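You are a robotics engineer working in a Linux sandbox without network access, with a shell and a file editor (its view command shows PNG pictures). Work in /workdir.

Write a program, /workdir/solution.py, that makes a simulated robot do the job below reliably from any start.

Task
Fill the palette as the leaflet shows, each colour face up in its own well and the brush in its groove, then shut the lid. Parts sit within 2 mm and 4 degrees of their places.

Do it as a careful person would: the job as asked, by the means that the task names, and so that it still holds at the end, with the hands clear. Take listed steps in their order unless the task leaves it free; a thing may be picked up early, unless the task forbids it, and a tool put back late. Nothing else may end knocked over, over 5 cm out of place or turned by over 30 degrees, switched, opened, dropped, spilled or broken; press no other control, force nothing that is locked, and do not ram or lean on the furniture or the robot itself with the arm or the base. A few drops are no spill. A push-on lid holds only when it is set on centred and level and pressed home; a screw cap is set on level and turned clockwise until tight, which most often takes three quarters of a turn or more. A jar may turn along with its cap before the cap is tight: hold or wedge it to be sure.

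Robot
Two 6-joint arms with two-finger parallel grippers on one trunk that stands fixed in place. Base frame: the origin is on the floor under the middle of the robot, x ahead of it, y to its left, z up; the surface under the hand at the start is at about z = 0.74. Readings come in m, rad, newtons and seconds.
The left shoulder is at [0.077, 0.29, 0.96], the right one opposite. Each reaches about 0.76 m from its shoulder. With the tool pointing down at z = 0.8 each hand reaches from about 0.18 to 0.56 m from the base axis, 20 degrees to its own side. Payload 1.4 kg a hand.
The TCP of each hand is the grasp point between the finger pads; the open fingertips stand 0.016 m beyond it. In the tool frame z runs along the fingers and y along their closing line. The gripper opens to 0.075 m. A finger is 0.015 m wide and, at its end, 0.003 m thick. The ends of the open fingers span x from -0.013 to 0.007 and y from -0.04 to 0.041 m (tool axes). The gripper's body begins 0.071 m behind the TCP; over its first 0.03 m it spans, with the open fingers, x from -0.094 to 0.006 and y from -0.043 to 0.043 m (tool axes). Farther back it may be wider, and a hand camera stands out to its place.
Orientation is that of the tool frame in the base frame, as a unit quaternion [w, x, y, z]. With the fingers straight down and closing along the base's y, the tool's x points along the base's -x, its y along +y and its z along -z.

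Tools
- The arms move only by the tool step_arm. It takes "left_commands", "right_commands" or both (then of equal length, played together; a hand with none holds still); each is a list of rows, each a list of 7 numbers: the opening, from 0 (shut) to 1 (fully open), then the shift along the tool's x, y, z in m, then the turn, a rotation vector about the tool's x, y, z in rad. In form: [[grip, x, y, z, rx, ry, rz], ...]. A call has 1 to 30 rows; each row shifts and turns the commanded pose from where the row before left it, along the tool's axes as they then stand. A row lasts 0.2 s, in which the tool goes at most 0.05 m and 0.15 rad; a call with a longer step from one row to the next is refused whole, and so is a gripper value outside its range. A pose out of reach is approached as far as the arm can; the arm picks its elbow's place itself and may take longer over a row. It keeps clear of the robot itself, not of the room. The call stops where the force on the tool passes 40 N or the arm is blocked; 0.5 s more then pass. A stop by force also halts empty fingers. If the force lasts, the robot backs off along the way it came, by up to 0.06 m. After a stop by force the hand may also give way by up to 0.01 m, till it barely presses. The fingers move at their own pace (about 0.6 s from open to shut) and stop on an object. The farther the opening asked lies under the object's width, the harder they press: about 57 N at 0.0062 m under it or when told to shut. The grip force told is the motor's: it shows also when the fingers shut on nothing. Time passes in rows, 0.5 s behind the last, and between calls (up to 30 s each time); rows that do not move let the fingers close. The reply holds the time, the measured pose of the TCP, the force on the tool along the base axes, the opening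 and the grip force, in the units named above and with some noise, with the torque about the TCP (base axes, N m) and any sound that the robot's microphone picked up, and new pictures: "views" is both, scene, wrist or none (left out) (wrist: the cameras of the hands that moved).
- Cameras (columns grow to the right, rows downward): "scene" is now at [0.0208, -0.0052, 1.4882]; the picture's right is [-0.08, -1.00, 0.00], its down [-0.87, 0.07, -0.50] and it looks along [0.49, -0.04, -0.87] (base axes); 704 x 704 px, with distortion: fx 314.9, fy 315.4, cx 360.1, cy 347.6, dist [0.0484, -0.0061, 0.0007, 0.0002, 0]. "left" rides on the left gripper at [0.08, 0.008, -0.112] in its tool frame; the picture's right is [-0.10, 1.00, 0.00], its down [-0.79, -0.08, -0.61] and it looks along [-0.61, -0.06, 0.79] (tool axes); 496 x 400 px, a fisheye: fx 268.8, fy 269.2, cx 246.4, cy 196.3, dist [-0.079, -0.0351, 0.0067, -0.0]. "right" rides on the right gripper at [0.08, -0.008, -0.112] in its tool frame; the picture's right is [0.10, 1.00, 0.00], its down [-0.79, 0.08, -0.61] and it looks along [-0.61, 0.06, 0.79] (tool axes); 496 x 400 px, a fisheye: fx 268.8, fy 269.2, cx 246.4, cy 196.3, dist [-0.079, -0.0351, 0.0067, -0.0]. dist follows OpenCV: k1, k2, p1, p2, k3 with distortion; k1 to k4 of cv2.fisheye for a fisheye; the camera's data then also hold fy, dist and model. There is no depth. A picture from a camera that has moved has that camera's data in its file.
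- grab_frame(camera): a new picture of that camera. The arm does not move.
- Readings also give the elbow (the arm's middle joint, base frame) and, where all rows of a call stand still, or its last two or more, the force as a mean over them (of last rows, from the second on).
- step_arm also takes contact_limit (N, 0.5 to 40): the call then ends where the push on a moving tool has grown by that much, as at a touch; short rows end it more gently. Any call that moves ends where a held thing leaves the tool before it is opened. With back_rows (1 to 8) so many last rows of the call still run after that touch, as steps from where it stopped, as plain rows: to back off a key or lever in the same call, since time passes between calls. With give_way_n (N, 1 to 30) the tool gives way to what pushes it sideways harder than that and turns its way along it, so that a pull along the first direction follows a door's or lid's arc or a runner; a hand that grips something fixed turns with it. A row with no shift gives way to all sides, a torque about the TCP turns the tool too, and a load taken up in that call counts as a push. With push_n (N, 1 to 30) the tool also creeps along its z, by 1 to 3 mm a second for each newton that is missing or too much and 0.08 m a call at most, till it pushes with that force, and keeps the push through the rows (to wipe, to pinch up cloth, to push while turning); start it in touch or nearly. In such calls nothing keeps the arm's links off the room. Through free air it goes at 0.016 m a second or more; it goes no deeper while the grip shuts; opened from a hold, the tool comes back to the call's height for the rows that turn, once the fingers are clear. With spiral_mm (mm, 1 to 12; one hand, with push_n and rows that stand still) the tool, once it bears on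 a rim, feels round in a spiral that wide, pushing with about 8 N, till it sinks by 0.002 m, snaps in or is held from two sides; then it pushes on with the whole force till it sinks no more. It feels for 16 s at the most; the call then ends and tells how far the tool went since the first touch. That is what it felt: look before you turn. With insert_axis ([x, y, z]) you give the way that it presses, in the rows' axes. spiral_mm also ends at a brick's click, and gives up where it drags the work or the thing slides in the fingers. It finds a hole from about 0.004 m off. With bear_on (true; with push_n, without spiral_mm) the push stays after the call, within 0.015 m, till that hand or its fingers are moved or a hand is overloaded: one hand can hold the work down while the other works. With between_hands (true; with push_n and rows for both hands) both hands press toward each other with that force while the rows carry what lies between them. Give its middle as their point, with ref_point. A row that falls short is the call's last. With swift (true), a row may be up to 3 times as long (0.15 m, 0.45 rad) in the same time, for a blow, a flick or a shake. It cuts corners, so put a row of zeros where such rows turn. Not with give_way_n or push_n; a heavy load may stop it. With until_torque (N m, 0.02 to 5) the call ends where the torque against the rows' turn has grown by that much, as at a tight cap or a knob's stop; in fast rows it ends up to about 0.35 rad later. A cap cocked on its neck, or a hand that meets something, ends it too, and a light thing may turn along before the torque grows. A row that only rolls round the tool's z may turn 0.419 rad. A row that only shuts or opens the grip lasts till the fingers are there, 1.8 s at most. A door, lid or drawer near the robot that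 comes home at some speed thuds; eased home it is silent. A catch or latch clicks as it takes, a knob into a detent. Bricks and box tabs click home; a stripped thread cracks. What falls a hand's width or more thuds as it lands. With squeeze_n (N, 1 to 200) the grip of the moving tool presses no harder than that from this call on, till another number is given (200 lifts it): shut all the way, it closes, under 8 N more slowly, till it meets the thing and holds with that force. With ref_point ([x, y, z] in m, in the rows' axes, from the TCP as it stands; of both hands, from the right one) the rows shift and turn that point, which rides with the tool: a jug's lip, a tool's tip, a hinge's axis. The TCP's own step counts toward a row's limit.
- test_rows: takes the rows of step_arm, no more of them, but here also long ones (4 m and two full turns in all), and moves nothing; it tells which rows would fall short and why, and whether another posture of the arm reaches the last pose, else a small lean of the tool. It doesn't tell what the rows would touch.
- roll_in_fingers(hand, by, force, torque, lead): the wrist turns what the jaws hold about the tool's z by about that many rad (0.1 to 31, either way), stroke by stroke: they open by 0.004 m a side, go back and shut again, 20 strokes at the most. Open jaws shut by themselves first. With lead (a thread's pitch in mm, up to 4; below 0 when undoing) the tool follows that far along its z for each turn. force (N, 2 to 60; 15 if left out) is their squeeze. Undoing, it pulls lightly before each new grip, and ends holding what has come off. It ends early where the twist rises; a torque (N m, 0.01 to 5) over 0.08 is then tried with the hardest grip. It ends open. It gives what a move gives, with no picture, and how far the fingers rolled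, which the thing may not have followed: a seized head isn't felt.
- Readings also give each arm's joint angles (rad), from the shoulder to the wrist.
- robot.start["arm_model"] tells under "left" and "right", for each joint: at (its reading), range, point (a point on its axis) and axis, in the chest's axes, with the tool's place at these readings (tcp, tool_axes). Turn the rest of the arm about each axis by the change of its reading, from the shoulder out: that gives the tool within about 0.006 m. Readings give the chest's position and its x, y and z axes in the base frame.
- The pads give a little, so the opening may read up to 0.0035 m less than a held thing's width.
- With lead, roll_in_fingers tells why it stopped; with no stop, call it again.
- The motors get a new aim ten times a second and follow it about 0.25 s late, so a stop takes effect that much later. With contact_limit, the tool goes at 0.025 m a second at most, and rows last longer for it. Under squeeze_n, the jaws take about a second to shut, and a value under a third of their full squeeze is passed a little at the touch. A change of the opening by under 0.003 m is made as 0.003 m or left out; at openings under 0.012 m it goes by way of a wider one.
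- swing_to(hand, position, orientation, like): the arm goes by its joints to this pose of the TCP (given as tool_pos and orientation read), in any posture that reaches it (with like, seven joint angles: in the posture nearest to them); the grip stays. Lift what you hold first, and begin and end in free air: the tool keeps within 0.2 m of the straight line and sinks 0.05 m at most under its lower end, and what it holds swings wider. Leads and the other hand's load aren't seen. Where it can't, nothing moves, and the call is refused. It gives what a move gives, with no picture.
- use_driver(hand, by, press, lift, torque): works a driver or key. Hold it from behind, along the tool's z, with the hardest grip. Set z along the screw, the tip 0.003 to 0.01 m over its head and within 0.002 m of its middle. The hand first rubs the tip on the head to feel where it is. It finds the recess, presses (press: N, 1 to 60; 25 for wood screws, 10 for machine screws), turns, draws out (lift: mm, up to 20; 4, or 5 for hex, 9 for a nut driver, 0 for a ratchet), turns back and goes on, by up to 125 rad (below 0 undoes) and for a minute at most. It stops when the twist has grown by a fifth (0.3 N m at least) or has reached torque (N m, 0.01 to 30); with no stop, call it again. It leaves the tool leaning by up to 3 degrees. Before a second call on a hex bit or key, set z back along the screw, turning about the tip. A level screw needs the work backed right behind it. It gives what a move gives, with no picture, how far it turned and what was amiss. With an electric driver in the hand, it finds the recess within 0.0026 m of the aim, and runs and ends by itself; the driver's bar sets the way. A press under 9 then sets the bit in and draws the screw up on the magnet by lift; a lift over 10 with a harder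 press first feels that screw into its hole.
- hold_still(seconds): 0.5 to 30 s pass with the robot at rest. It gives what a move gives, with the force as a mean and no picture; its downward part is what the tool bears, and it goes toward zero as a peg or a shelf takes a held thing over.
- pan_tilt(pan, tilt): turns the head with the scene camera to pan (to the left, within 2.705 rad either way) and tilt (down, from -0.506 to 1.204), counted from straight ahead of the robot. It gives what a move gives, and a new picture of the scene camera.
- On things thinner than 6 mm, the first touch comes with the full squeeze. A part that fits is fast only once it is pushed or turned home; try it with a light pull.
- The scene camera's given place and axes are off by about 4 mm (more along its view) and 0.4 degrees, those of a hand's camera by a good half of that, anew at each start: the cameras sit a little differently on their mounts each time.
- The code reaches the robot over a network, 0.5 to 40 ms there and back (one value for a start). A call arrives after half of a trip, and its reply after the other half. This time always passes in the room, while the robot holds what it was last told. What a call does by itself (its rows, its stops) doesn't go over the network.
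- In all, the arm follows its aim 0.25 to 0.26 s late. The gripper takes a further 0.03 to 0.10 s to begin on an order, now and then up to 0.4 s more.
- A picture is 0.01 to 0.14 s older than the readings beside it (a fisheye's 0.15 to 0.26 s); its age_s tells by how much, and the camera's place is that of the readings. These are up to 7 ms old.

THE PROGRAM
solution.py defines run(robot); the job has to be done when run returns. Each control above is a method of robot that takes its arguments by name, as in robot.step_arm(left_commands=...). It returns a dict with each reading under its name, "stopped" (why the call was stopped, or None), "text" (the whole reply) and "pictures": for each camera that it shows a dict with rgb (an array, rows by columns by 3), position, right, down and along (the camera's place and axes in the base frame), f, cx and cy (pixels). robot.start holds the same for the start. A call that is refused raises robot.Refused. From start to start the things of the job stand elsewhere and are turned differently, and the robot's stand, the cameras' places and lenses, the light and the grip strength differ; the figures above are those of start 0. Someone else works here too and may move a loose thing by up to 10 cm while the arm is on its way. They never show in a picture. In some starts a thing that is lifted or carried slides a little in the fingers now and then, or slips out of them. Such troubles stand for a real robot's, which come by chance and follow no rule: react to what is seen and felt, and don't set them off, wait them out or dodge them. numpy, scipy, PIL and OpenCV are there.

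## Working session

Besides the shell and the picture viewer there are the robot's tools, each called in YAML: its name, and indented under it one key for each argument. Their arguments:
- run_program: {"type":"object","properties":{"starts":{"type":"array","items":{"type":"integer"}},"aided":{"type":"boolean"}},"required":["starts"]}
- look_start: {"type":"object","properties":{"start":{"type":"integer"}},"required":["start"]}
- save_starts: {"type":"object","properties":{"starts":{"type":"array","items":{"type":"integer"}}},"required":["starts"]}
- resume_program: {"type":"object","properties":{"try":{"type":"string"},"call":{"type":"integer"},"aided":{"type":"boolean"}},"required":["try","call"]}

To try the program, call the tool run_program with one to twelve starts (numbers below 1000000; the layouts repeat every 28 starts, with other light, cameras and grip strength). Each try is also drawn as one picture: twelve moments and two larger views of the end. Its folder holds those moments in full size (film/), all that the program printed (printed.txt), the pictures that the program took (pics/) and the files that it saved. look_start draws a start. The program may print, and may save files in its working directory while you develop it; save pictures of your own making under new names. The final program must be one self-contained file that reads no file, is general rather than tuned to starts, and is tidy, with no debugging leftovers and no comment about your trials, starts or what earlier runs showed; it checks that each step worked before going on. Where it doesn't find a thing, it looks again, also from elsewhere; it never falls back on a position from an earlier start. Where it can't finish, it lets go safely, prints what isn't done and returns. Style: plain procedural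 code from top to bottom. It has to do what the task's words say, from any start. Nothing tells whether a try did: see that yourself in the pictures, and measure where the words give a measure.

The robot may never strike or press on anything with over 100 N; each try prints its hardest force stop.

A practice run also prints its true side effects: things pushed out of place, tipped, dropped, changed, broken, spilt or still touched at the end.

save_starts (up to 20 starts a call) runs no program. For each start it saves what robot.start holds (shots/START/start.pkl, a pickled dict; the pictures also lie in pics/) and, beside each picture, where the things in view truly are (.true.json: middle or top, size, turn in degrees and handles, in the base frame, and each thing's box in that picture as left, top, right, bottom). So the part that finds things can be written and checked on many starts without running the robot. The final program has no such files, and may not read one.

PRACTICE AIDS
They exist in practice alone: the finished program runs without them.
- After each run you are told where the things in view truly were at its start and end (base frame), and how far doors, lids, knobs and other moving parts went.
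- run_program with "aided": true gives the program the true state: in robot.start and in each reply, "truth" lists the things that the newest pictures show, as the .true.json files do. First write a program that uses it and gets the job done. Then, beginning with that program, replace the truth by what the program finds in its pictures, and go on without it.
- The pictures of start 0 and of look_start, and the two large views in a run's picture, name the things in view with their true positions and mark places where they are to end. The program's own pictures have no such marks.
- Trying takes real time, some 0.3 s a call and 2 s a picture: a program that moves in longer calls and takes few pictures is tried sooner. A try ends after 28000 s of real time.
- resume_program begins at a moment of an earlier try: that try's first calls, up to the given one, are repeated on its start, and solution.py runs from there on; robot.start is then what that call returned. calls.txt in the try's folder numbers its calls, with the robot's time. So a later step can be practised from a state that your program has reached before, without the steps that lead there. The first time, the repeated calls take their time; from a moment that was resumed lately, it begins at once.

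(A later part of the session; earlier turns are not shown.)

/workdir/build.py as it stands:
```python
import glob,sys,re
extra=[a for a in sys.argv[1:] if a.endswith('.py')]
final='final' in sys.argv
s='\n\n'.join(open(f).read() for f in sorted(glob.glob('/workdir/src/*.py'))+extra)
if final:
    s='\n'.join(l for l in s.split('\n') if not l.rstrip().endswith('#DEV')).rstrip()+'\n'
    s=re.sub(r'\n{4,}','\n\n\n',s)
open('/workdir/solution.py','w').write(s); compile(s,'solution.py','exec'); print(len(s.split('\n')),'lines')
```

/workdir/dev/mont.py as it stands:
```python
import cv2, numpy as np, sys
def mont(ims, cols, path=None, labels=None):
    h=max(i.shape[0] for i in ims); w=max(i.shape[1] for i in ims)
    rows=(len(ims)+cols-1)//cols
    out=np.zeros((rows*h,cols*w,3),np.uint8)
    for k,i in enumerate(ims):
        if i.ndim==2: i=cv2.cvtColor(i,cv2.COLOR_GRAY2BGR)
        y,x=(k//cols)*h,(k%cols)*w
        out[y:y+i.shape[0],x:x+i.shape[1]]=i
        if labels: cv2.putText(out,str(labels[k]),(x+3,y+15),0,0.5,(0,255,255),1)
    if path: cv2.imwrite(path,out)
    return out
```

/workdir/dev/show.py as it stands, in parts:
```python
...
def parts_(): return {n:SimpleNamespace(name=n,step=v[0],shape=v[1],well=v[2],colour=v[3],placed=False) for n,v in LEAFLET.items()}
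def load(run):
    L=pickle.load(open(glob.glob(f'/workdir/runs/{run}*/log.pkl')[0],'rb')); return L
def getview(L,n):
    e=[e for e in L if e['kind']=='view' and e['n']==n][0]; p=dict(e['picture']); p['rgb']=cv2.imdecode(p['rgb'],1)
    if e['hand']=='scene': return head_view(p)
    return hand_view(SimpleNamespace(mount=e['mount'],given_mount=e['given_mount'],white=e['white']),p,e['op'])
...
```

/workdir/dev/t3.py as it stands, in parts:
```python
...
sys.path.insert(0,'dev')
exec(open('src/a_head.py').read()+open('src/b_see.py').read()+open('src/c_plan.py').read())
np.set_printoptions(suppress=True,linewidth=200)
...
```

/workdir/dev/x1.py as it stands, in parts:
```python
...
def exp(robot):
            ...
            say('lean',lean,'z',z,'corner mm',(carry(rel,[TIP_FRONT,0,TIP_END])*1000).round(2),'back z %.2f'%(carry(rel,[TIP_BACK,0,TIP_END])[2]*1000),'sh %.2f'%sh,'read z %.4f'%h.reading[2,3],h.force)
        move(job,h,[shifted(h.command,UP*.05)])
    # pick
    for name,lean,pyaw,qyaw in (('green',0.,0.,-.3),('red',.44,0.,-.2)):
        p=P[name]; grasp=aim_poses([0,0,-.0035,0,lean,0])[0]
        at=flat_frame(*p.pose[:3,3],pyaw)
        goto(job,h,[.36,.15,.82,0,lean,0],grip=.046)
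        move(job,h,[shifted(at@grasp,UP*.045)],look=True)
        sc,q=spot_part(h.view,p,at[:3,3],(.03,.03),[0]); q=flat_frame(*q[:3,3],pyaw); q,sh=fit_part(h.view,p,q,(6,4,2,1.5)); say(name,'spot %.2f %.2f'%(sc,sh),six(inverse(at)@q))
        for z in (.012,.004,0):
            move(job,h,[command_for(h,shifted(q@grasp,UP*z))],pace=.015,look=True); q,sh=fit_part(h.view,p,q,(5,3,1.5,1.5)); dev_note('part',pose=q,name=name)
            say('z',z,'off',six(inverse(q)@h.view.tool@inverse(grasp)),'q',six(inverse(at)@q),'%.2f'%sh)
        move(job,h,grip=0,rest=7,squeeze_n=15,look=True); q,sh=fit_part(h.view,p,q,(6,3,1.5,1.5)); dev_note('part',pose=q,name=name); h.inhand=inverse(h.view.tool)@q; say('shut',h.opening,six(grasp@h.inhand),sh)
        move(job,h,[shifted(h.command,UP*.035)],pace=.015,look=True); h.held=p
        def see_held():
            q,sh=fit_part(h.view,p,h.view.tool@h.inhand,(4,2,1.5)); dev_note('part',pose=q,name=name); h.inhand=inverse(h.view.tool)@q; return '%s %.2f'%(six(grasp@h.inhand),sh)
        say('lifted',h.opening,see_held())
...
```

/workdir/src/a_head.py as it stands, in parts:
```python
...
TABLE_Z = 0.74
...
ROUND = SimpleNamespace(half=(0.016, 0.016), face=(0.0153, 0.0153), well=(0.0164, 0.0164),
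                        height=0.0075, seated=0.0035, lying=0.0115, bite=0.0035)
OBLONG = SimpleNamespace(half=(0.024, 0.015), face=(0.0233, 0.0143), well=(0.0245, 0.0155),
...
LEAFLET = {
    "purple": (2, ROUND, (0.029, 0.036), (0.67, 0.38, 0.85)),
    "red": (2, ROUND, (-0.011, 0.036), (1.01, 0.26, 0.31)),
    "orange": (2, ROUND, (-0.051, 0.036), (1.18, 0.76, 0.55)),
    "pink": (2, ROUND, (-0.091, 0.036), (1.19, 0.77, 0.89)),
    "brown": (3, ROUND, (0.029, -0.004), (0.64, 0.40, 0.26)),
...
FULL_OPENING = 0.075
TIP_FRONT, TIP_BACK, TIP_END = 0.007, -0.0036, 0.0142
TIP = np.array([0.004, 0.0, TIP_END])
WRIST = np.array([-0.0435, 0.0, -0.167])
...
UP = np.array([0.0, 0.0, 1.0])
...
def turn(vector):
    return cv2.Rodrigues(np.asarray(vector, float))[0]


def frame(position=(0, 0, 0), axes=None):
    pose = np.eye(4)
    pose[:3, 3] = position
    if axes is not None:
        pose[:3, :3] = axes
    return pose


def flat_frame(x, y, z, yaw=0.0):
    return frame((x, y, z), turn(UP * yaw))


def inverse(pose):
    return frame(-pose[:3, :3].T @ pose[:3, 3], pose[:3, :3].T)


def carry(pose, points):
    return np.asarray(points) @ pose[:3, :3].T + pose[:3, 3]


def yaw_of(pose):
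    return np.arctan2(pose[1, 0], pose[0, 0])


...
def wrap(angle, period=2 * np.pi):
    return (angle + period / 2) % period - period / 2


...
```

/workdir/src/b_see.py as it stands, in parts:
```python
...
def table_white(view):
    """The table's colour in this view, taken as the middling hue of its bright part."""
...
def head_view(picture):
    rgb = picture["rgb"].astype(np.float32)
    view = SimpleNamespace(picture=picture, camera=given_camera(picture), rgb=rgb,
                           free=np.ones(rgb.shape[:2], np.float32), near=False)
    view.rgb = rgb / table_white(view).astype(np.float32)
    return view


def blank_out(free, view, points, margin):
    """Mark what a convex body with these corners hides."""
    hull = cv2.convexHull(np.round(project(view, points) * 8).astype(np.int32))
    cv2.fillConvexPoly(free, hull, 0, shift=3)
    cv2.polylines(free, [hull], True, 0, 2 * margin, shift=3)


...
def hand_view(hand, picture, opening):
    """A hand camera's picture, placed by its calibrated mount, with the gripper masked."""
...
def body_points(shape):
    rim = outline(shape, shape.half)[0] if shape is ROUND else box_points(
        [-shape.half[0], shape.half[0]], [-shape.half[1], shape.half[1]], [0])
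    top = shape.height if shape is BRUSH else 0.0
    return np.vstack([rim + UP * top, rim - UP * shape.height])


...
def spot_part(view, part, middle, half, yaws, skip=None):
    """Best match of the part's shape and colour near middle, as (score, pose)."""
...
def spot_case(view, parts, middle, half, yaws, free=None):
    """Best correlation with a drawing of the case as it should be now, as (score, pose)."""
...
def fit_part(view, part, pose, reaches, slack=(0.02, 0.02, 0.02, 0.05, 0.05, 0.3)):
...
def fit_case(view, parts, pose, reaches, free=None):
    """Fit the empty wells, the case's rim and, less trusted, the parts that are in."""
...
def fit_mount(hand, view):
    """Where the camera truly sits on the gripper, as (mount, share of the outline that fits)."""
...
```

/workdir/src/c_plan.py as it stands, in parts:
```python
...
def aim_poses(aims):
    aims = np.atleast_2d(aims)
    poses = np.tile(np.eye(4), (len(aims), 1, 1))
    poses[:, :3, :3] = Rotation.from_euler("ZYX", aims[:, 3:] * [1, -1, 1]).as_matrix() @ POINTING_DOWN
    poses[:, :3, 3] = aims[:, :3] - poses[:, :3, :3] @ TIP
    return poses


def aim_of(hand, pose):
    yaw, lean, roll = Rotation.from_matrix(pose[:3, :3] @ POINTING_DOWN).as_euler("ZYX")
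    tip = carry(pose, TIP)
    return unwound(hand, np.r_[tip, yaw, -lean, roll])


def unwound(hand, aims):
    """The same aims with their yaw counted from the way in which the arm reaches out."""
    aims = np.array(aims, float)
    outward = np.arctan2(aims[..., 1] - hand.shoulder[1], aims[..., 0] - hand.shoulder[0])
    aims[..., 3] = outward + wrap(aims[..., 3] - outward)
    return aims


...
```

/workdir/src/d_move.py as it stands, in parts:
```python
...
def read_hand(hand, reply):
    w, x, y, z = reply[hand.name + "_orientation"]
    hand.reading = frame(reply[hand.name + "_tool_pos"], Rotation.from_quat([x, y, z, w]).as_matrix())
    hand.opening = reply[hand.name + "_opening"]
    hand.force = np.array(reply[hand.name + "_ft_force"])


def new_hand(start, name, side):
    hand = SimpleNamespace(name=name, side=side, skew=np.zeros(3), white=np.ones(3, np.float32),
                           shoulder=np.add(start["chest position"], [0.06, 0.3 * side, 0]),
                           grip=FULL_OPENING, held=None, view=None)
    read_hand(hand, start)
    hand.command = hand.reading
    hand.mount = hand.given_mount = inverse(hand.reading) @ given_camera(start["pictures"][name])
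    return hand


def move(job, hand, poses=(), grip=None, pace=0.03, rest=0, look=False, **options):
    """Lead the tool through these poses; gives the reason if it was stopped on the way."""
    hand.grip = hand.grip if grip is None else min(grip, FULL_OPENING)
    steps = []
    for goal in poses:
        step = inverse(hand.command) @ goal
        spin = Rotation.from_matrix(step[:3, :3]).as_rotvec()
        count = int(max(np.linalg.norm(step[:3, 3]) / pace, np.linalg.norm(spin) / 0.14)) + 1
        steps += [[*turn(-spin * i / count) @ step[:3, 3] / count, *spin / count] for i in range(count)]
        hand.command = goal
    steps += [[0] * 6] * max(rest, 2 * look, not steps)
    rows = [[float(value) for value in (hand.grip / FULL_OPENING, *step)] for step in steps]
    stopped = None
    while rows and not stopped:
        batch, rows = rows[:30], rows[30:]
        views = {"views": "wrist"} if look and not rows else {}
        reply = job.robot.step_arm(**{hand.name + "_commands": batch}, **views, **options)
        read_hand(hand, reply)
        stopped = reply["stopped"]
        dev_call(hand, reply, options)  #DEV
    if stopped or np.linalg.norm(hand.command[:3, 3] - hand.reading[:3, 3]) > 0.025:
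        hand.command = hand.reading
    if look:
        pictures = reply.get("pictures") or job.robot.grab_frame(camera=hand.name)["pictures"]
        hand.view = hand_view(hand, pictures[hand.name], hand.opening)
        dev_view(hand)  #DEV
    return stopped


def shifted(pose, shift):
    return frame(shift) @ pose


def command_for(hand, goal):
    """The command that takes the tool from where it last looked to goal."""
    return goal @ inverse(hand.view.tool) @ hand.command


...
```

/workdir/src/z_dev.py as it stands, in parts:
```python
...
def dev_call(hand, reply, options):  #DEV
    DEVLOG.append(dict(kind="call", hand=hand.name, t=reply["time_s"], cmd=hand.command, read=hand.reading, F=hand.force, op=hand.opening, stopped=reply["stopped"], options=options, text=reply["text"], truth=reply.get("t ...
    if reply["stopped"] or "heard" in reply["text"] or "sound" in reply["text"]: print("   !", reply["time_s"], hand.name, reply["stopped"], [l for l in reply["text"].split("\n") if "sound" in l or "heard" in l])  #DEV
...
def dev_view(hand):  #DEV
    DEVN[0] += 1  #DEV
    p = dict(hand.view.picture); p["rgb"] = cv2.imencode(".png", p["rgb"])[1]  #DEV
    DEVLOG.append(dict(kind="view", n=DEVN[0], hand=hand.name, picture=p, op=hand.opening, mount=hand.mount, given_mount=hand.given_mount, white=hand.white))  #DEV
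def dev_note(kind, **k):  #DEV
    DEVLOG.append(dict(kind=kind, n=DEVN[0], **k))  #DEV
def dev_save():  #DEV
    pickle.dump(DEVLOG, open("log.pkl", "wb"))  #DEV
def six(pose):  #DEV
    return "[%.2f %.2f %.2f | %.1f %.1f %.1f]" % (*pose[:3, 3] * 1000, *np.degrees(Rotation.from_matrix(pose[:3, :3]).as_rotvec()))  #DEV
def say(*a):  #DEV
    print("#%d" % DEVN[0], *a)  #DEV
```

run_program:
  starts: [1]
  aided: true

```text
start 1: the program ran to its end; ended at 304 s after 134 calls; force stops 0; side effects: none; picture: runs/008_start1/film.png
truly, at the start (base frame, m): palette case middle [0.466, -0.015, 0.745], turned -85.0 degrees; round colour pan middle [0.418, 0.297, 0.748], turned -88.0 degrees; round colour pan middle [0.497, -0.292, 0.748], turned -90.0 degrees; round colour pan middle [0.488, 0.231, 0.748], turned -88.0 degrees; round colour pan middle [0.423, 0.161, 0.748], turned -88.0 degrees; round colour pan middle [0.42, 0.229, 0.748], turned -88.0 degrees; round colour pan middle [0.486, 0.299, 0.748], turned -88.0 degrees; round colour pan middle [0.497, -0.225, 0.748], turned -90.0 degrees; round colour pan middle [0.491, 0.163, 0.748], turned -88.0 degrees; oblong powder pan middle [0.428, -0.395, 0.748], turned -90.0 degrees; oblong powder pan middle [0.497, -0.38, 0.748], turned -90.0 degrees; double-ended brush middle [0.427, -0.267, 0.756], turned -90.0 degrees; pressed pan tray middle [0.454, 0.23, 0.745], turned -88.0 degrees; palette lid middle [0.557, -0.007, 0.81], turned to 108.4 degrees (shut 0.0, open 108.0); pan and brush tray middle [0.463, -0.31, 0.748], turned -90.0 degrees; face cloth middle [0.496, 0.466, 0.758], its own corners [[0.594, 0.554, 0.756], [0.405, 0.555, 0.747], [0.396, 0.403, 0.747], [0.594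, 0.376, 0.751]], 39% lying open
truly, at the end (base frame, m): palette case middle [0.466, -0.015, 0.745], turned -85.0 degrees; round colour pan middle [0.418, 0.297, 0.748], turned -88.0 degrees; round colour pan middle [0.497, -0.292, 0.748], turned -90.0 degrees; round colour pan middle [0.488, 0.231, 0.748], turned -88.0 degrees; round colour pan middle [0.423, 0.161, 0.748], turned -88.0 degrees; round colour pan middle [0.42, 0.229, 0.748], turned -88.0 degrees; round colour pan middle [0.486, 0.299, 0.748], turned -88.0 degrees; round colour pan middle [0.497, -0.225, 0.748], turned -90.0 degrees; round colour pan middle [0.491, 0.163, 0.748], turned -88.0 degrees; oblong powder pan middle [0.428, -0.395, 0.748], turned -90.0 degrees; oblong powder pan middle [0.497, -0.38, 0.748], turned -90.0 degrees; double-ended brush middle [0.427, -0.267, 0.756], turned -90.0 degrees; pressed pan tray middle [0.454, 0.23, 0.745], turned -88.0 degrees; face cloth middle [0.496, 0.466, 0.758], its own corners [[0.594, 0.554, 0.756], [0.405, 0.555, 0.747], [0.396, 0.403, 0.747], [0.594, 0.376, 0.751]], 39% lying open; face cloth tray middle [0.495, 0.465, 0.76], turned -90.0 degrees; palette leaflet middle [0.775, 0.326, 0.873], turned -82.0 degrees
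truly, parts that move: palette lid turns from 0 (shut) to 108 (open) degrees: 108.4 at the start, 108.4 to 108.4 on the way, 108.4 at the end
fast mean [1.3  0.82 4.54] sd [0.48 0.44 0.84] z [3.6 4.1 4.2 3.6 4.6 4.4 5.9 5.8] x [1.5 0.6 1.8 1.1 0.4 1.5 1.8 1.5]
slow0.003 mean [0.86 0.9  3.26] sd [0.27 0.32 0.84] z [5.  4.2 2.5 3.2 3.1 2.9 2.3 3. ] x [0.6 1.2 1.  0.9 1.1 0.3 0.9 0.9]
slow0.0015 mean [0.86 1.39 2.44] sd [0.42 0.38 0.61] z [3.2 2.7 2.  3.2 2.9 2.  1.8 1.6] x [1.8 0.5 0.7 0.8 1.2 0.5 0.5 0.9]
slow0.0007 mean [0.03 1.35 2.06] sd [0.84 0.37 0.85] z [3.5 2.5 3.  0.8 1.3 1.4 2.2 1.8] x [ 1.5  0.4  0.6  0.4 -0.6  0.  -1.1 -1.1]
diag mean [ 0.12  1.5  -1.09] sd [1.64 0.28 0.65] z [-0.  -0.5 -1.1 -0.5 -2.  -1.5 -1.5 -1.6] x [-2.4 -1.7  0.1 -0.1 -0.3  0.2  2.5  2.5]
diag2 mean [ 4.56 -0.27 -3.31] sd [1.75 1.14 0.51] z [-3.  -3.  -3.  -4.1 -2.6 -3.3 -3.4 -4.1] x [1.6 2.7 3.4 4.2 6.1 6.  5.7 6.8]
exp mean [ 9.97 -2.3  -2.3 ] sd [0.58 0.24 0.79] z [-0.8 -3.  -2.7 -1.7 -3.6 -2.1 -2.4 -2. ] x [10.4  9.  10.2  9.9  9.2 10.5  9.8 10.8]
dither mean [ 8.51 -2.03 -7.68] sd [0.62 0.63 0.91] z [-6.5 -9.3 -8.7 -7.1 -6.8 -7.3 -8.1 -7.6] x [9.6 7.5 8.  9.  9.1 8.3 8.3 8.5]
rest [10.  -0.1 -2.2]
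rest [10.  -0.1 -2.2]
rest [ 9.9 -0.1 -2.3]
rest [ 9.8 -0.1 -2.4]
rest [ 9.7 -0.2 -2.5]
rest [ 9.6 -0.2 -2.7]
down
[[ -0.6  -0.6  -0.6  -0.4  -0.5  -0.1  -0.1  -0.1   0.2   0.2   0.1   0.1
   -0.2   0.2   0.2  -0.1  -0.1   0.4   0.    0.2]
 [  0.2   0.2   0.6   0.4   0.3   0.2   0.2   0.2   0.2   0.2   0.2   0.2
    0.    0.1   0.1  -0.1  -0.1  -0.2   0.   -0.1]
 [ -1.4  -1.4  -2.3  -3.   -3.7  -3.9  -3.9  -3.9  -5.7  -5.7  -6.7  -6.8
   -7.3  -8.7  -8.7  -9.7  -9.7 -10.  -11.2 -11.2]]
x
[[ 0.2  0.6  0.6  1.   1.8  2.6  2.6  2.5  3.8  3.9  5.1  5.9  6.5  6.6
   6.6  7.4  8.2  8.2  9.2  9.2]
 [ 0.1  0.6  0.6  0.3  0.5  0.   0.  -0.7 -0.3  0.2  0.3  0.   0.1  0.1
   0.1  0.2  0.2  0.2 -0.3 -0.3]
 [-0.7 -0.7 -0.7 -0.9 -0.7 -1.9 -1.8 -2.1 -1.9 -1.9 -1.7 -1.7 -0.9 -0.9
  -0.9 -1.7 -1.9 -1.8 -1.8 -1.7]]
y
[[ 0.1  0.8  0.7  0.7  0.7  0.7  0.7  1.1  1.1  0.9  0.9  0.2  0.3  0.2
   0.2  0.2  0.1  0.  -0.1  0. ]
 [ 0.   0.2  0.9  1.3  1.3  1.5  1.5  2.8  3.   4.3  4.7  5.7  6.5  6.5
   6.8  6.9  8.4  8.5  8.5  9.8]
 [ 0.   0.2  0.1  0.1  0.1  0.1  0.   0.   0.  -0.3 -0.3 -1.1 -1.  -1.
  -1.1 -1.1 -1.1 -1.6 -1.6 -1.7]]
```

```bash
cd /workdir && sed -n '30,32p' runs/008_start1/calls.txt | cut -c1-700; cat > dev/a9.py <<'EOF'
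from show import *
L=load('007'); P=parts_()
def lin(v,g): return SimpleNamespace(**{**vars(v),'rgb':np.maximum(v.rgb,0)**g})
for name,ns in (('green',range(31,45)),('red',range(51,65))):
  for g in (1,1.5,2.2):
    E=[]
    for n in ns:
        v=getview(L,n); q=[x for x in L if x['kind']=='part' and x['n']==n][0]['pose']
        p=SimpleNamespace(**{**vars(P[name]),'colour':np.array(P[name].colour)**g})
        q,sh=fit_part(lin(v,g),p,q,(2,1.5,1.5)); E.append((inverse(v.tool)@q)[:3,3]*1000)
    E=np.array(E); print(name,g,E.mean(0).round(2),E.std(0).round(2),E[:,2].round(1))
v=getview(L,57); im=v.picture['rgb']
print(im[150:190,241]); print(im[170,208:222]); print(im[170,264:278])
EOF
python dev/a9.py | tr '\n' ' ' | sed 's/\] \(green\|red\)/]\n\1/g; s/\]\] /]]\n/g'
```

```text
30 75.5 s step_arm
31 80.0 s step_arm
32 84.5 s step_arm
green 1 [ 4.9  -0.04 11.26] [0.11 0.03 0.18] [11.  10.9 11.1 11.3 11.2 11.4 11.5 11.2 11.1 11.3 11.5 11.6 11.2 11.3]
green 1.5 [5.94 0.08 9.42] [0.12 0.02 0.22] [9.9 9.6 9.  9.5 9.3 9.3 9.7 9.2 9.4 9.4 9.5 9.4 9.1 9.5]
green 2.2 [6.87 0.16 7.82] [0.25 0.03 0.46] [8.9 8.6 7.  7.8 7.8 7.5 8.  7.9 7.6 7.9 7.8 7.7 7.3 7.7]
red 1 [ 2.86 -0.37 12.21] [0.63 0.12 1.06] [10.4 10.7 13.6 13.7 12.6 12.1 12.4 11.3 11.4 13.4 13.2 12.2 11.  12.9]
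red 1.5 [ 6.28 -0.01  6.59] [0.37 0.1  0.61] [6.  5.5 7.3 7.2 7.2 6.7 6.5 6.7 6.  7.4 6.3 6.3 5.8 7.3]
red 2.2 [8.   0.2  3.77] [0.38 0.1  0.64] [3.9 2.8 5.2 4.4 3.8 4.1 4.3 4.1 2.6 3.8 3.3 3.4 3.4 3.9] [[100  90  90]  [102  92  92]  [135 125 124]  [156 140 139]  [145 115 114]  [107  55  56]  [ 86  14  15]  [ 90   6   8]  [ 95   6   8]  [ 93   4   7]  [ 92   5   7]  [ 93   6   9]  [ 95   5   9]  [ 96   6   9]  [ 95   6   9]  [ 96   7   9]  [ 94   6   7]  [ 93   5   7]  [ 91   5   7]  [ 89   4   6]  [ 89   5   7]  [ 90   5   7]  [ 89   3   5]  [ 90   5   7]  [ 91   6   8]  [ 93   6   8]  [ 95   6   8]  [ 97   7   9]  [ 98   6   9]  [ 99   7  10]  [102   8  11]  [103   8  11]  [101   7  11]  [103  19  21]  [123  61  59]  [140 103 100]  [156 137 134]  [160 149 147]  [161 150 150]  [159 146 146]]
[[17  9  7]  [15  6  4]  [15  6  3]  [17  4  3]  [24  3  1]  [36  2  1]  [53  4  4]  [63  2  3]  [69  3  4]  [72  3  4]  [73  3  3]  [73  3  4]  [73  3  4]  [74  3  4]]
[[ 87   5   8]  [ 86   4   7]  [ 83   4   6]  [ 78   3   5]  [ 71   4   5]  [ 74  19  20]  [ 92  55  56]  [124 106 106]  [ 77  70  69]  [ 25  20  19]  [ 10   3   1]  [ 12   4   2]  [ 14   5   2]  [ 14   6   3]]
```

```bash
cd /workdir && cat > dev/xlib.py <<'EOF'
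def run(robot):
    try: exp(robot)
    finally: dev_save()
def goto(job,hand,aim,**k):
    a=aim_of(hand,hand.command); b=unwound(hand,aim); n=int(max(np.linalg.norm(b[:3]-a[:3])/.04,np.abs(b[3:]-a[3:]).max()/.13))+1
    return move(job,hand,aim_poses(np.linspace(a,b,n+1)[1:]),pace=.049,**k)
def line(a,b,step):
    n=int(np.linalg.norm(b[:3,3]-a[:3,3])/step)+1; d=inverse(a)@b; w=Rotation.from_matrix(d[:3,:3]).as_rotvec()
    return [a@frame(d[:3,3]*i/n,turn(w*i/n)) for i in range(1,n+1)]
EOF
cat > dev/x3.py <<'EOF'
def exp(robot):
    job=SimpleNamespace(robot=robot); h=L=new_hand(robot.start,'left',1); R=new_hand(robot.start,'right',-1)
    goto(job,R,[.25,-.45,.93,-.5,0,0]); goto(job,L,[.35,.25,.9,0,0.3,0],rest=3)
    for row,n in (([.00004,0,0,0,0,0],8),([-.00014,0,0,0,0,0],4),([0,0,0,0,0,.0004],4),([0,0,0,0,0,.00004],10),([0,0,0,0,0,0],8)):
        a=h.reading
        for i in range(n): read_hand(h,robot.step_arm(left_commands=[[1]+row]*30))
        print(row,n*30,six(inverse(a)@h.reading))
    a=h.reading
    for i in range(30): read_hand(h,robot.step_arm(left_commands=[[1,0,0,0,0,0,0]]))
    print('calls',six(inverse(a)@h.reading))
    for st in (.001,.003):
      a=h.reading
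      for i in range(8):
        read_hand(h,robot.step_arm(left_commands=[[1,0,0,-st*12,0,0,0]]+[[1,0,0,st,0,0,0]]*12)); print('loop',st,six(inverse(a)@h.reading))
EOF
python build.py dev/xlib.py dev/x3.py
```

```text
674 lines
```

run_program:
  starts: [1]
  aided: true

```text
start 1: the program ran to its end; ended at 298 s after 82 calls; force stops 0; side effects: none; picture: runs/009_start1/film.png
truly, at the start (base frame, m): palette case middle [0.466, -0.015, 0.745], turned -85.0 degrees; round colour pan middle [0.418, 0.297, 0.748], turned -88.0 degrees; round colour pan middle [0.497, -0.292, 0.748], turned -90.0 degrees; round colour pan middle [0.488, 0.231, 0.748], turned -88.0 degrees; round colour pan middle [0.423, 0.161, 0.748], turned -88.0 degrees; round colour pan middle [0.42, 0.229, 0.748], turned -88.0 degrees; round colour pan middle [0.486, 0.299, 0.748], turned -88.0 degrees; round colour pan middle [0.497, -0.225, 0.748], turned -90.0 degrees; round colour pan middle [0.491, 0.163, 0.748], turned -88.0 degrees; oblong powder pan middle [0.428, -0.395, 0.748], turned -90.0 degrees; oblong powder pan middle [0.497, -0.38, 0.748], turned -90.0 degrees; double-ended brush middle [0.427, -0.267, 0.756], turned -90.0 degrees; pressed pan tray middle [0.454, 0.23, 0.745], turned -88.0 degrees; palette lid middle [0.557, -0.007, 0.81], turned to 108.4 degrees (shut 0.0, open 108.0); pan and brush tray middle [0.463, -0.31, 0.748], turned -90.0 degrees; face cloth middle [0.496, 0.466, 0.758], its own corners [[0.594, 0.554, 0.756], [0.405, 0.555, 0.747], [0.396, 0.403, 0.747], [0.594, 0.376, 0.751]], 39% lying open
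truly, at the end (base frame, m): palette case middle [0.466, -0.015, 0.745], turned -85.0 degrees; round colour pan middle [0.418, 0.297, 0.748], turned -88.0 degrees; round colour pan middle [0.497, -0.292, 0.748], turned -90.0 degrees; round colour pan middle [0.488, 0.231, 0.748], turned -88.0 degrees; round colour pan middle [0.423, 0.161, 0.748], turned -88.0 degrees; round colour pan middle [0.42, 0.229, 0.748], turned -88.0 degrees; round colour pan middle [0.486, 0.299, 0.748], turned -88.0 degrees; round colour pan middle [0.497, -0.225, 0.748], turned -90.0 degrees; round colour pan middle [0.491, 0.163, 0.748], turned -88.0 degrees; oblong powder pan middle [0.428, -0.395, 0.748], turned -90.0 degrees; oblong powder pan middle [0.497, -0.38, 0.748], turned -90.0 degrees; double-ended brush middle [0.427, -0.267, 0.756], turned -90.0 degrees; pressed pan tray middle [0.454, 0.23, 0.745], turned -88.0 degrees; face cloth middle [0.496, 0.466, 0.758], its own corners [[0.594, 0.554, 0.756], [0.405, 0.555, 0.747], [0.396, 0.403, 0.747], [0.594, 0.376, 0.751]], 39% lying open; face cloth tray middle [0.495, 0.465, 0.76], turned -90.0 degrees; pan and brush tray middle [0.463, -0.31, 0.748], turned -90.0 degrees
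truly, parts that move: palette lid turns from 0 (shut) to 108 (open) degrees: 108.4 at the start, 108.4 to 108.4 on the way, 108.4 at the end
[4e-05, 0, 0, 0, 0, 0] 240 [0.51 0.50 -0.05 | 0.0 0.0 0.0]
[-0.00014, 0, 0, 0, 0, 0] 120 [-9.91 2.02 0.74 | 0.1 -0.2 -0.0]
[0, 0, 0, 0, 0, 0.0004] 120 [-1.23 0.10 -0.25 | 0.1 -0.0 2.1]
[0, 0, 0, 0, 0, 4e-05] 300 [-0.01 -0.30 -0.00 | 0.0 -0.0 0.1]
[0, 0, 0, 0, 0, 0] 240 [-0.00 -0.10 0.00 | 0.0 0.0 0.0]
calls [0.09 -0.10 -0.03 | 0.0 0.0 0.0]
loop 0.001 [-0.89 0.54 -1.60 | -0.0 -0.1 0.0]
loop 0.001 [-0.50 -0.58 -1.21 | 0.0 -0.1 0.2]
loop 0.001 [-1.37 0.56 -1.45 | -0.0 -0.1 0.0]
loop 0.001 [-1.46 0.46 -2.05 | 0.0 -0.1 0.1]
loop 0.001 [-0.76 0.33 -2.17 | 0.0 -0.1 0.1]
loop 0.001 [-1.11 0.24 -2.59 | 0.0 -0.1 0.1]
loop 0.001 [-1.09 0.54 -2.90 | 0.0 -0.2 0.1]
loop 0.001 [-0.79 0.53 -1.95 | 0.0 -0.1 0.1]
loop 0.003 [-0.08 -0.70 -0.82 | 0.1 -0.0 -0.1]
loop 0.003 [-0.77 -0.77 0.33 | 0.1 -0.0 -0.2]
loop 0.003 [-0.83 0.04 -1.00 | -0.0 -0.1 -0.1]
loop 0.003 [0.00 -0.80 -0.22 | 0.1 -0.0 -0.1]
loop 0.003 [0.38 -0.92 -0.34 | 0.0 0.0 0.0]
loop 0.003 [0.72 -0.23 -0.02 | 0.1 -0.0 -0.1]
loop 0.003 [-0.61 -0.67 -0.86 | 0.1 -0.0 -0.1]
loop 0.003 [-0.03 -0.60 0.32 | 0.1 -0.0 -0.1]
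```

```bash
cd /workdir && python - <<'EOF'
s=open('src/d_move.py').read()
a=s.index('def move(');b=s.index('def shifted')
s=s[:a]+'''def between(start, goal, pace):
    """Poses from start to goal, no farther apart than pace or than a row may turn."""
    step = inverse(start) @ goal
    spin = Rotation.from_matrix(step[:3, :3]).as_rotvec()
    count = int(max(np.linalg.norm(step[:3, 3]) / pace, np.linalg.norm(spin) / 0.14)) + 1
    return [start @ frame(step[:3, 3] * i / count, turn(spin * i / count)) for i in range(1, count + 1)]


def move(job, hand, poses=(), grip=None, pace=0.03, rest=0, look=False, **options):
    """Lead the tool through these poses; gives the reason if it was stopped on the way."""
    hand.grip = hand.grip if grip is None else min(grip, FULL_OPENING)
    steps = []
    for goal in poses:
        for pose in between(hand.command, goal, pace):
            step = inverse(hand.command) @ pose
            # The robot reads four decimals, so the command is tracked with the same rounding.
            steps.append(np.r_[step[:3, 3], Rotation.from_matrix(step[:3, :3]).as_rotvec()].round(4))
            hand.command = hand.command @ frame(steps[-1][:3], turn(steps[-1][3:]))
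    steps += [np.zeros(6)] * max(rest, 2 * look, not steps)
    rows = [[hand.grip / FULL_OPENING, *step.tolist()] for step in steps]
    stopped = None
    while rows and not stopped:
        batch, rows = rows[:30], rows[30:]
        views = {"views": "wrist"} if look and not rows else {}
        reply = job.robot.step_arm(**{hand.name + "_commands": batch}, **views, **options)
        read_hand(hand, reply)
        stopped = reply["stopped"]
        dev_call(hand, reply, options)  #DEV
    if stopped or np.linalg.norm(hand.command[:3, 3] - hand.reading[:3, 3]) > 0.025:
        hand.command = hand.reading
    if look:
        pictures = reply.get("pictures") or job.robot.grab_frame(camera=hand.name)["pictures"]
        hand.view = hand_view(hand, pictures[hand.name], hand.opening)
        dev_view(hand)  #DEV
    return stopped


'''+s[b:]
open('src/d_move.py','w').write(s)
s=open('src/a_head.py').read()
s=s.replace('TIP = np.array([0.004, 0.0, TIP_END])','TIP = np.array([0.005, 0.0, 0.0162])').replace('seated=0.0035','seated=0.002')
open('src/a_head.py','w').write(s)
EOF
cat > dev/x4.py <<'EOF'
def exp(robot):
    job=SimpleNamespace(robot=robot); L=new_hand(robot.start,'left',1); R=new_hand(robot.start,'right',-1)
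    P={n:SimpleNamespace(name=n,step=v[0],shape=v[1],well=v[2],colour=v[3],placed=False) for n,v in LEAFLET.items()}; parts=list(P.values())
    goto(job,R,[.25,-.45,.93,-.5,0,0]); goto(job,L,[.25,.45,.93,.5,0,0])
    v=head_view(robot.pan_tilt(pan=0.,tilt=1.0)['pictures']['scene'])
    sc,pose=spot_case(v,parts,(.45,0,.751),(.25,.4),np.radians(np.arange(0,360,5))); case,sh=fit_case(v,parts,pose,(3,2,1.5)); case=flat_frame(*case[:2,3],.751,yaw_of(case))
    for p in parts: sc,p.pose=spot_part(v,p,(.45,0,TABLE_Z+p.shape.lying),(.22,.55),np.radians(np.arange(0,180,7.5)))
    rng=np.random.default_rng(1)
    def see_case(guess,first=False):
        free=h.view.free.copy()
        if h.held is not None: blank_out(free,h.view,carry(h.view.tool@h.inhand,body_points(h.held.shape)),2)
        if first:
            sc,guess=spot_case(h.view,parts,guess[:3,3],(.03,.03),yaw_of(guess)+np.radians(np.arange(-6,7,3)),free)
        q,sh=fit_case(h.view,parts,guess,(10,6,3,2,1.5) if first else (5,3,1.5,1.5),free); dev_note('case',pose=q)
        return q,sh
    for h,name,lean in ((L,'teal',.40),(R,'yellow',.35)):
        goto(job,h,[.42,.0,.95,-.6*h.side,.1,0],look=True); h.white=table_white(h.view).astype(np.float32)
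        goto(job,h,[.33,-.08,.82,-.6*h.side,.0,0],look=True); h.mount,sh=fit_mount(h,h.view); say('mount',six(inverse(h.given_mount)@h.mount),sh)
        p=P[name]; rel=0 if p.shape is ROUND else np.pi/2; grasp=aim_poses([0,0,-.003,rel,lean,0])[0]
        pyaw=0 if p.shape is ROUND else wrap(yaw_of(p.pose)+np.pi/2,np.pi)-np.pi/2
        at=flat_frame(*p.pose[:3,3],pyaw); w=2*p.shape.half[0]
        goto(job,h,[.36,.15*h.side,.82,0,lean,0],grip=w+.016)
        move(job,h,[shifted(at@grasp,UP*.045)],look=True)
        sc,q=spot_part(h.view,p,at[:3,3],(.03,.03),[pyaw]); q=flat_frame(*q[:3,3],pyaw); q,sh=fit_part(h.view,p,q,(6,4,2,1.5)); say(name,'spot %.2f %.2f'%(sc,sh),six(inverse(at)@q))
        for z in (.012,.004,0):
            move(job,h,[command_for(h,shifted(q@grasp,UP*z))],pace=.015 if z>.01 else .002,look=True); q,sh=fit_part(h.view,p,q,(5,3,1.5,1.5)); dev_note('part',pose=q,name=name)
            say('z',z,'off',six(inverse(q)@h.view.tool@inverse(grasp)),'%.2f'%sh)
        move(job,h,grip=0,rest=7,squeeze_n=25,look=True); q,sh=fit_part(h.view,p,q,(6,3,1.5,1.5)); h.inhand=inverse(h.view.tool)@q; say('shut',h.opening,six(grasp@h.inhand),sh)
        move(job,h,[shifted(h.command,UP*.035)],pace=.015); h.held=p
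        def see_held():
            q,sh=fit_part(h.view,p,h.view.tool@h.inhand,(4,2,1.5)); dev_note('part',pose=q,name=name); h.inhand=inverse(h.view.tool)@q; return '%s'%(six(grasp@h.inhand))
        goto(job,h,[.37,.15*h.side,.79,0,lean,0])
        seat=flat_frame(*p.well,0,-.2-yaw_of(case) if p.shape is ROUND else 0)
        goto(job,h,aim_of(h,shifted(case@seat@grasp,[-.03,0,.045])),look=True); see_held(); C,sh=see_case(case,True)
        T=seat@frame(axes=turn(UP*rel))
        def report(tag):
            nonlocal C
            s=see_held(); C,sh=see_case(C)
            tips=[carry(inverse(C)@h.view.tool,[.0075,sg*(h.opening/2+.001),.0162])[2]*1000 for sg in(-1,1)]
            say(tag,six(inverse(C@T)@h.view.tool@h.inhand@frame(axes=turn(UP*rel))),'tips',np.round(tips,1),'hand',s,'F',h.force,'case',(C[:2,3]*1000).round(1))
        def goal(dx,dy,z,tilt=0): return C@T@frame((dx,dy,z),turn([0,-tilt,0]))@frame(axes=turn(-UP*rel))@inverse(h.inhand)
        move(job,h,[command_for(h,goal(0,0,.02))],pace=.015,look=True); report('hover')
        for k in range(10):
            a=rng.uniform(0,6.28); dx,dy=.0008*np.cos(a),.0008*np.sin(a)
            if k<5:
                move(job,h,[command_for(h,goal(0,0,.02))],pace=.015,look=True); s=see_held(); C,sh=see_case(C)
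                move(job,h,[command_for(h,goal(dx,dy,.013))],pace=.002,look=True); s=see_held(); C,sh=see_case(C)
                move(job,h,[command_for(h,goal(dx,dy,.0065))],pace=.002,look=True); report('S down')
                ax=-(h.view.tool[:3,:3].T@C[:3,2])
                r=robot.step_arm(**{h.name+'_commands':[[0,0,0,0,0,0,0]]*3},push_n=4,spiral_mm=3,insert_axis=ax.round(3).tolist()); t0=r['time_s']
                print('    ',r['stopped'],[l for l in r['text'].split('\n') if not l.startswith(('left','right','chest','head','truth'))])
                read_hand(h,r); h.command=h.reading; move(job,h,look=True); report('S end ')
                move(job,h,[shifted(h.command,UP*.016)],pace=.005,look=True); s=see_held(); C,sh=see_case(C)
            else:
                tl=.1
                move(job,h,[command_for(h,goal(.004,0,.02,tl))],pace=.015,look=True); s=see_held(); C,sh=see_case(C)
                move(job,h,[command_for(h,goal(.003,dy,.013,tl))],pace=.002,look=True); s=see_held(); C,sh=see_case(C)
                move(job,h,[command_for(h,goal(.002,dy,.0055,tl))],pace=.002,look=True); report('T down')
                fw=(C@T)[:3,0]
                move(job,h,[shifted(h.command,-fw*.005-UP*.003)],pace=.001,look=True); report('T end ')
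                move(job,h,[shifted(h.command,UP*.018+fw*.003)],pace=.005,look=True); s=see_held(); C,sh=see_case(C)
        move(job,h,[command_for(h,goal(0,0,.013))],pace=.002,look=True); s=see_held(); C,sh=see_case(C)
        move(job,h,[command_for(h,goal(0,0,.005))],pace=.002,look=True); report('last')
        move(job,h,grip=w+.006,rest=3); move(job,h,[shifted(h.command,UP*.03)],pace=.015,look=True); h.held=None; p.placed=True
        move(job,h,[shifted(h.command,[-.04,0,.02])],grip=.075); goto(job,h,[.3,.2*h.side,.85,0,0,0]); goto(job,h,[.25,.45*h.side,.93,.5*h.side,0,0])
EOF
python build.py dev/xlib.py dev/x4.py
```

```text
733 lines
```

run_program:
  starts: [1]
  aided: true

```text
start 1: the program ran to its end; ended at 456 s after 151 calls; force stops 0; side effects: none; picture: runs/010_start1/film.png
truly, at the start (base frame, m): palette case middle [0.466, -0.015, 0.745], turned -85.0 degrees; round colour pan middle [0.418, 0.297, 0.748], turned -88.0 degrees; round colour pan middle [0.497, -0.292, 0.748], turned -90.0 degrees; round colour pan middle [0.488, 0.231, 0.748], turned -88.0 degrees; round colour pan middle [0.423, 0.161, 0.748], turned -88.0 degrees; round colour pan middle [0.42, 0.229, 0.748], turned -88.0 degrees; round colour pan middle [0.486, 0.299, 0.748], turned -88.0 degrees; round colour pan middle [0.497, -0.225, 0.748], turned -90.0 degrees; round colour pan middle [0.491, 0.163, 0.748], turned -88.0 degrees; oblong powder pan middle [0.428, -0.395, 0.748], turned -90.0 degrees; oblong powder pan middle [0.497, -0.38, 0.748], turned -90.0 degrees; double-ended brush middle [0.427, -0.267, 0.756], turned -90.0 degrees; pressed pan tray middle [0.454, 0.23, 0.745], turned -88.0 degrees; palette lid middle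 [0.557, -0.007, 0.81], turned to 108.4 degrees (shut 0.0, open 108.0); pan and brush tray middle [0.463, -0.31, 0.748], turned -90.0 degrees; face cloth middle [0.496, 0.466, 0.758], its own corners [[0.594, 0.554, 0.756], [0.405, 0.555, 0.747], [0.396, 0.403, 0.747], [0.594, 0.376, 0.751]], 39% lying open
truly, at the end (base frame, m): palette case middle [0.463, -0.015, 0.745], turned -84.0 degrees; round colour pan middle [0.418, 0.297, 0.748], turned -88.0 degrees; round colour pan middle [0.497, -0.292, 0.748], turned -90.0 degrees; round colour pan middle [0.488, 0.231, 0.748], turned -88.0 degrees; round colour pan middle [0.423, 0.161, 0.748], turned -88.0 degrees; round colour pan middle [0.42, 0.229, 0.748], turned -88.0 degrees; round colour pan middle [0.452, 0.036, 0.75], turned -105.0 degrees; round colour pan middle [0.497, -0.225, 0.748], turned -90.0 degrees; round colour pan middle [0.491, 0.163, 0.748], turned -88.0 degrees; oblong powder pan middle [0.428, -0.395, 0.748], turned -90.0 degrees; oblong powder pan middle [0.464, -0.098, 0.752], turned -86.0 degrees; double-ended brush middle [0.427, -0.267, 0.756], turned -90.0 degrees; face cloth middle [0.496, 0.466, 0.758], its own corners [[0.594, 0.554, 0.756], [0.405, 0.555, 0.747], [0.396, 0.403, 0.747], [0.594, 0.376, 0.751]], 39% lying open; face cloth tray middle [0.495, 0.465, 0.76], turned -90.0 degrees; pan and brush tray middle [0.463, -0.31, 0.748], turned -90.0 degrees; pressed pan tray middle [0.454, 0.23, 0.745], turned -88.0 degrees
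truly, parts that move: palette lid turns from 0 (shut) to 108 (open) degrees: 108.4 at the start, 108.4 to 110 on the way, 110 at the end
 None ['time_s: 339.1', 'the right tool went since the first touch: [0.0005, 0.0011, -0.0007]']
#85 S end  [3.99 3.47 7.46 | -0.1 -3.1 -1.7] tips [-0.3 -0.4] hand [-0.39 1.58 3.53 | -3.8 0.2 0.9] F [-1.8 -1.7  7.6] case [458.2 -10.4]
#89 S down [0.64 -2.45 10.83 | 0.9 -0.3 0.4] tips [3.8 2.6] hand [1.26 1.73 3.44 | -3.8 2.4 3.5] F [-0.7  0.6  0.7] case [458.4  -9.6]
     None ['time_s: 365.3', 'the right tool went since the first touch: [0.0016, 0.0005, -0.0006]']
#90 S end  [2.91 -1.53 7.95 | 1.9 -4.6 0.9] tips [-0.1 -0.3] hand [1.16 1.15 3.85 | -3.8 2.6 3.6] F [-2.5 -1.8  8.1] case [457.4  -9.6]
#94 S down [1.75 3.17 11.57 | 0.1 -0.6 -0.4] tips [4.8 3.5] hand [0.83 1.95 3.25 | -3.9 1.7 2.7] F [0.4 1.1 0.2] case [459.6 -11. ]
     None ['time_s: 391.1', 'the right tool went since the first touch: [0.0003, 0.0005, -0.0008]']
#95 S end  [4.09 4.80 6.96 | 0.8 -4.7 -1.0] tips [-0.6 -0.4] hand [0.03 2.52 2.95 | -3.9 0.7 1.3] F [ 0.1 -0.8  5.2] case [456.8  -9.4]
#99 T down [5.51 1.58 10.94 | -0.4 -6.3 -1.8] tips [3.1 3.2] hand [-0.28 2.09 3.25 | -3.9 -0.5 -0.3] F [-0.1  0.  -0.1] case [459.3 -11.3]
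#100 T end  [2.24 -0.08 7.64 | -0.7 -6.7 -2.3] tips [-0.2 -0.3] hand [-0.34 1.92 3.39 | -3.9 -0.5 -0.6] F [ 3.8  2.8 -0.5] case [458.5 -10.3]
#104 T down [2.98 1.41 8.09 | -1.2 -6.0 -1.9] tips [ 0.3 -0.3] hand [-0.05 1.71 3.62 | -3.9 -0.4 -0.1] F [ 0.4 -0.4  2.3] case [458.2  -9.5]
#105 T end  [3.63 1.61 7.77 | -1.6 -6.6 -2.7] tips [ 0.5 -0.3] hand [-0.48 2.27 3.11 | -4.0 -0.7 -0.7] F [1.4 0.3 3. ] case [457.4  -9.2]
#109 T down [2.20 0.49 7.40 | -0.8 -6.0 -1.3] tips [-0.3 -0.4] hand [-0.31 2.14 3.22 | -4.0 -0.6 -0.6] F [ 0.7 -1.   1. ] case [457.9  -9.4]
#110 T end  [1.61 0.81 7.68 | -1.3 -6.8 -2.6] tips [-0.2 -0.3] hand [-0.72 1.86 3.43 | -4.0 -1.4 -1.8] F [ 0.4 -0.9  3.6] case [457.9  -9.2]
#114 T down [2.41 -0.19 8.84 | -0.0 -6.4 -0.7] tips [1.  0.6] hand [0.28 1.78 3.53 | -3.9 0.7 1.0] F [0.6 0.4 0.6] case [458.   -9.6]
#115 T end  [1.13 0.62 7.90 | -0.7 -7.0 -1.8] tips [-0.  -0.4] hand [-0.05 1.65 3.60 | -3.9 -0.2 0.0] F [ 4.6  1.5 -0.6] case [457.8  -8.9]
#119 T down [2.83 -1.86 7.26 | -0.6 -5.8 -1.4] tips [ 0.1 -1.2] hand [0.20 2.09 3.26 | -4.0 1.2 1.8] F [-0.4 -0.7  0.3] case [458.3  -9.3]
#120 T end  [3.09 -2.00 6.75 | -0.8 -6.6 -1.8] tips [-0.3 -1.7] hand [0.37 2.23 3.14 | -4.0 1.2 1.5] F [1.6 0.2 2.4] case [457.9  -9.3]
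#123 last [0.42 1.40 6.95 | -0.3 -0.0 -0.4] tips [ 0.8 -0.4] hand [0.32 3.19 2.50 | -4.1 1.1 1.9] F [-0.8 -0.4  0.7] case [459.3 -11.1]
```

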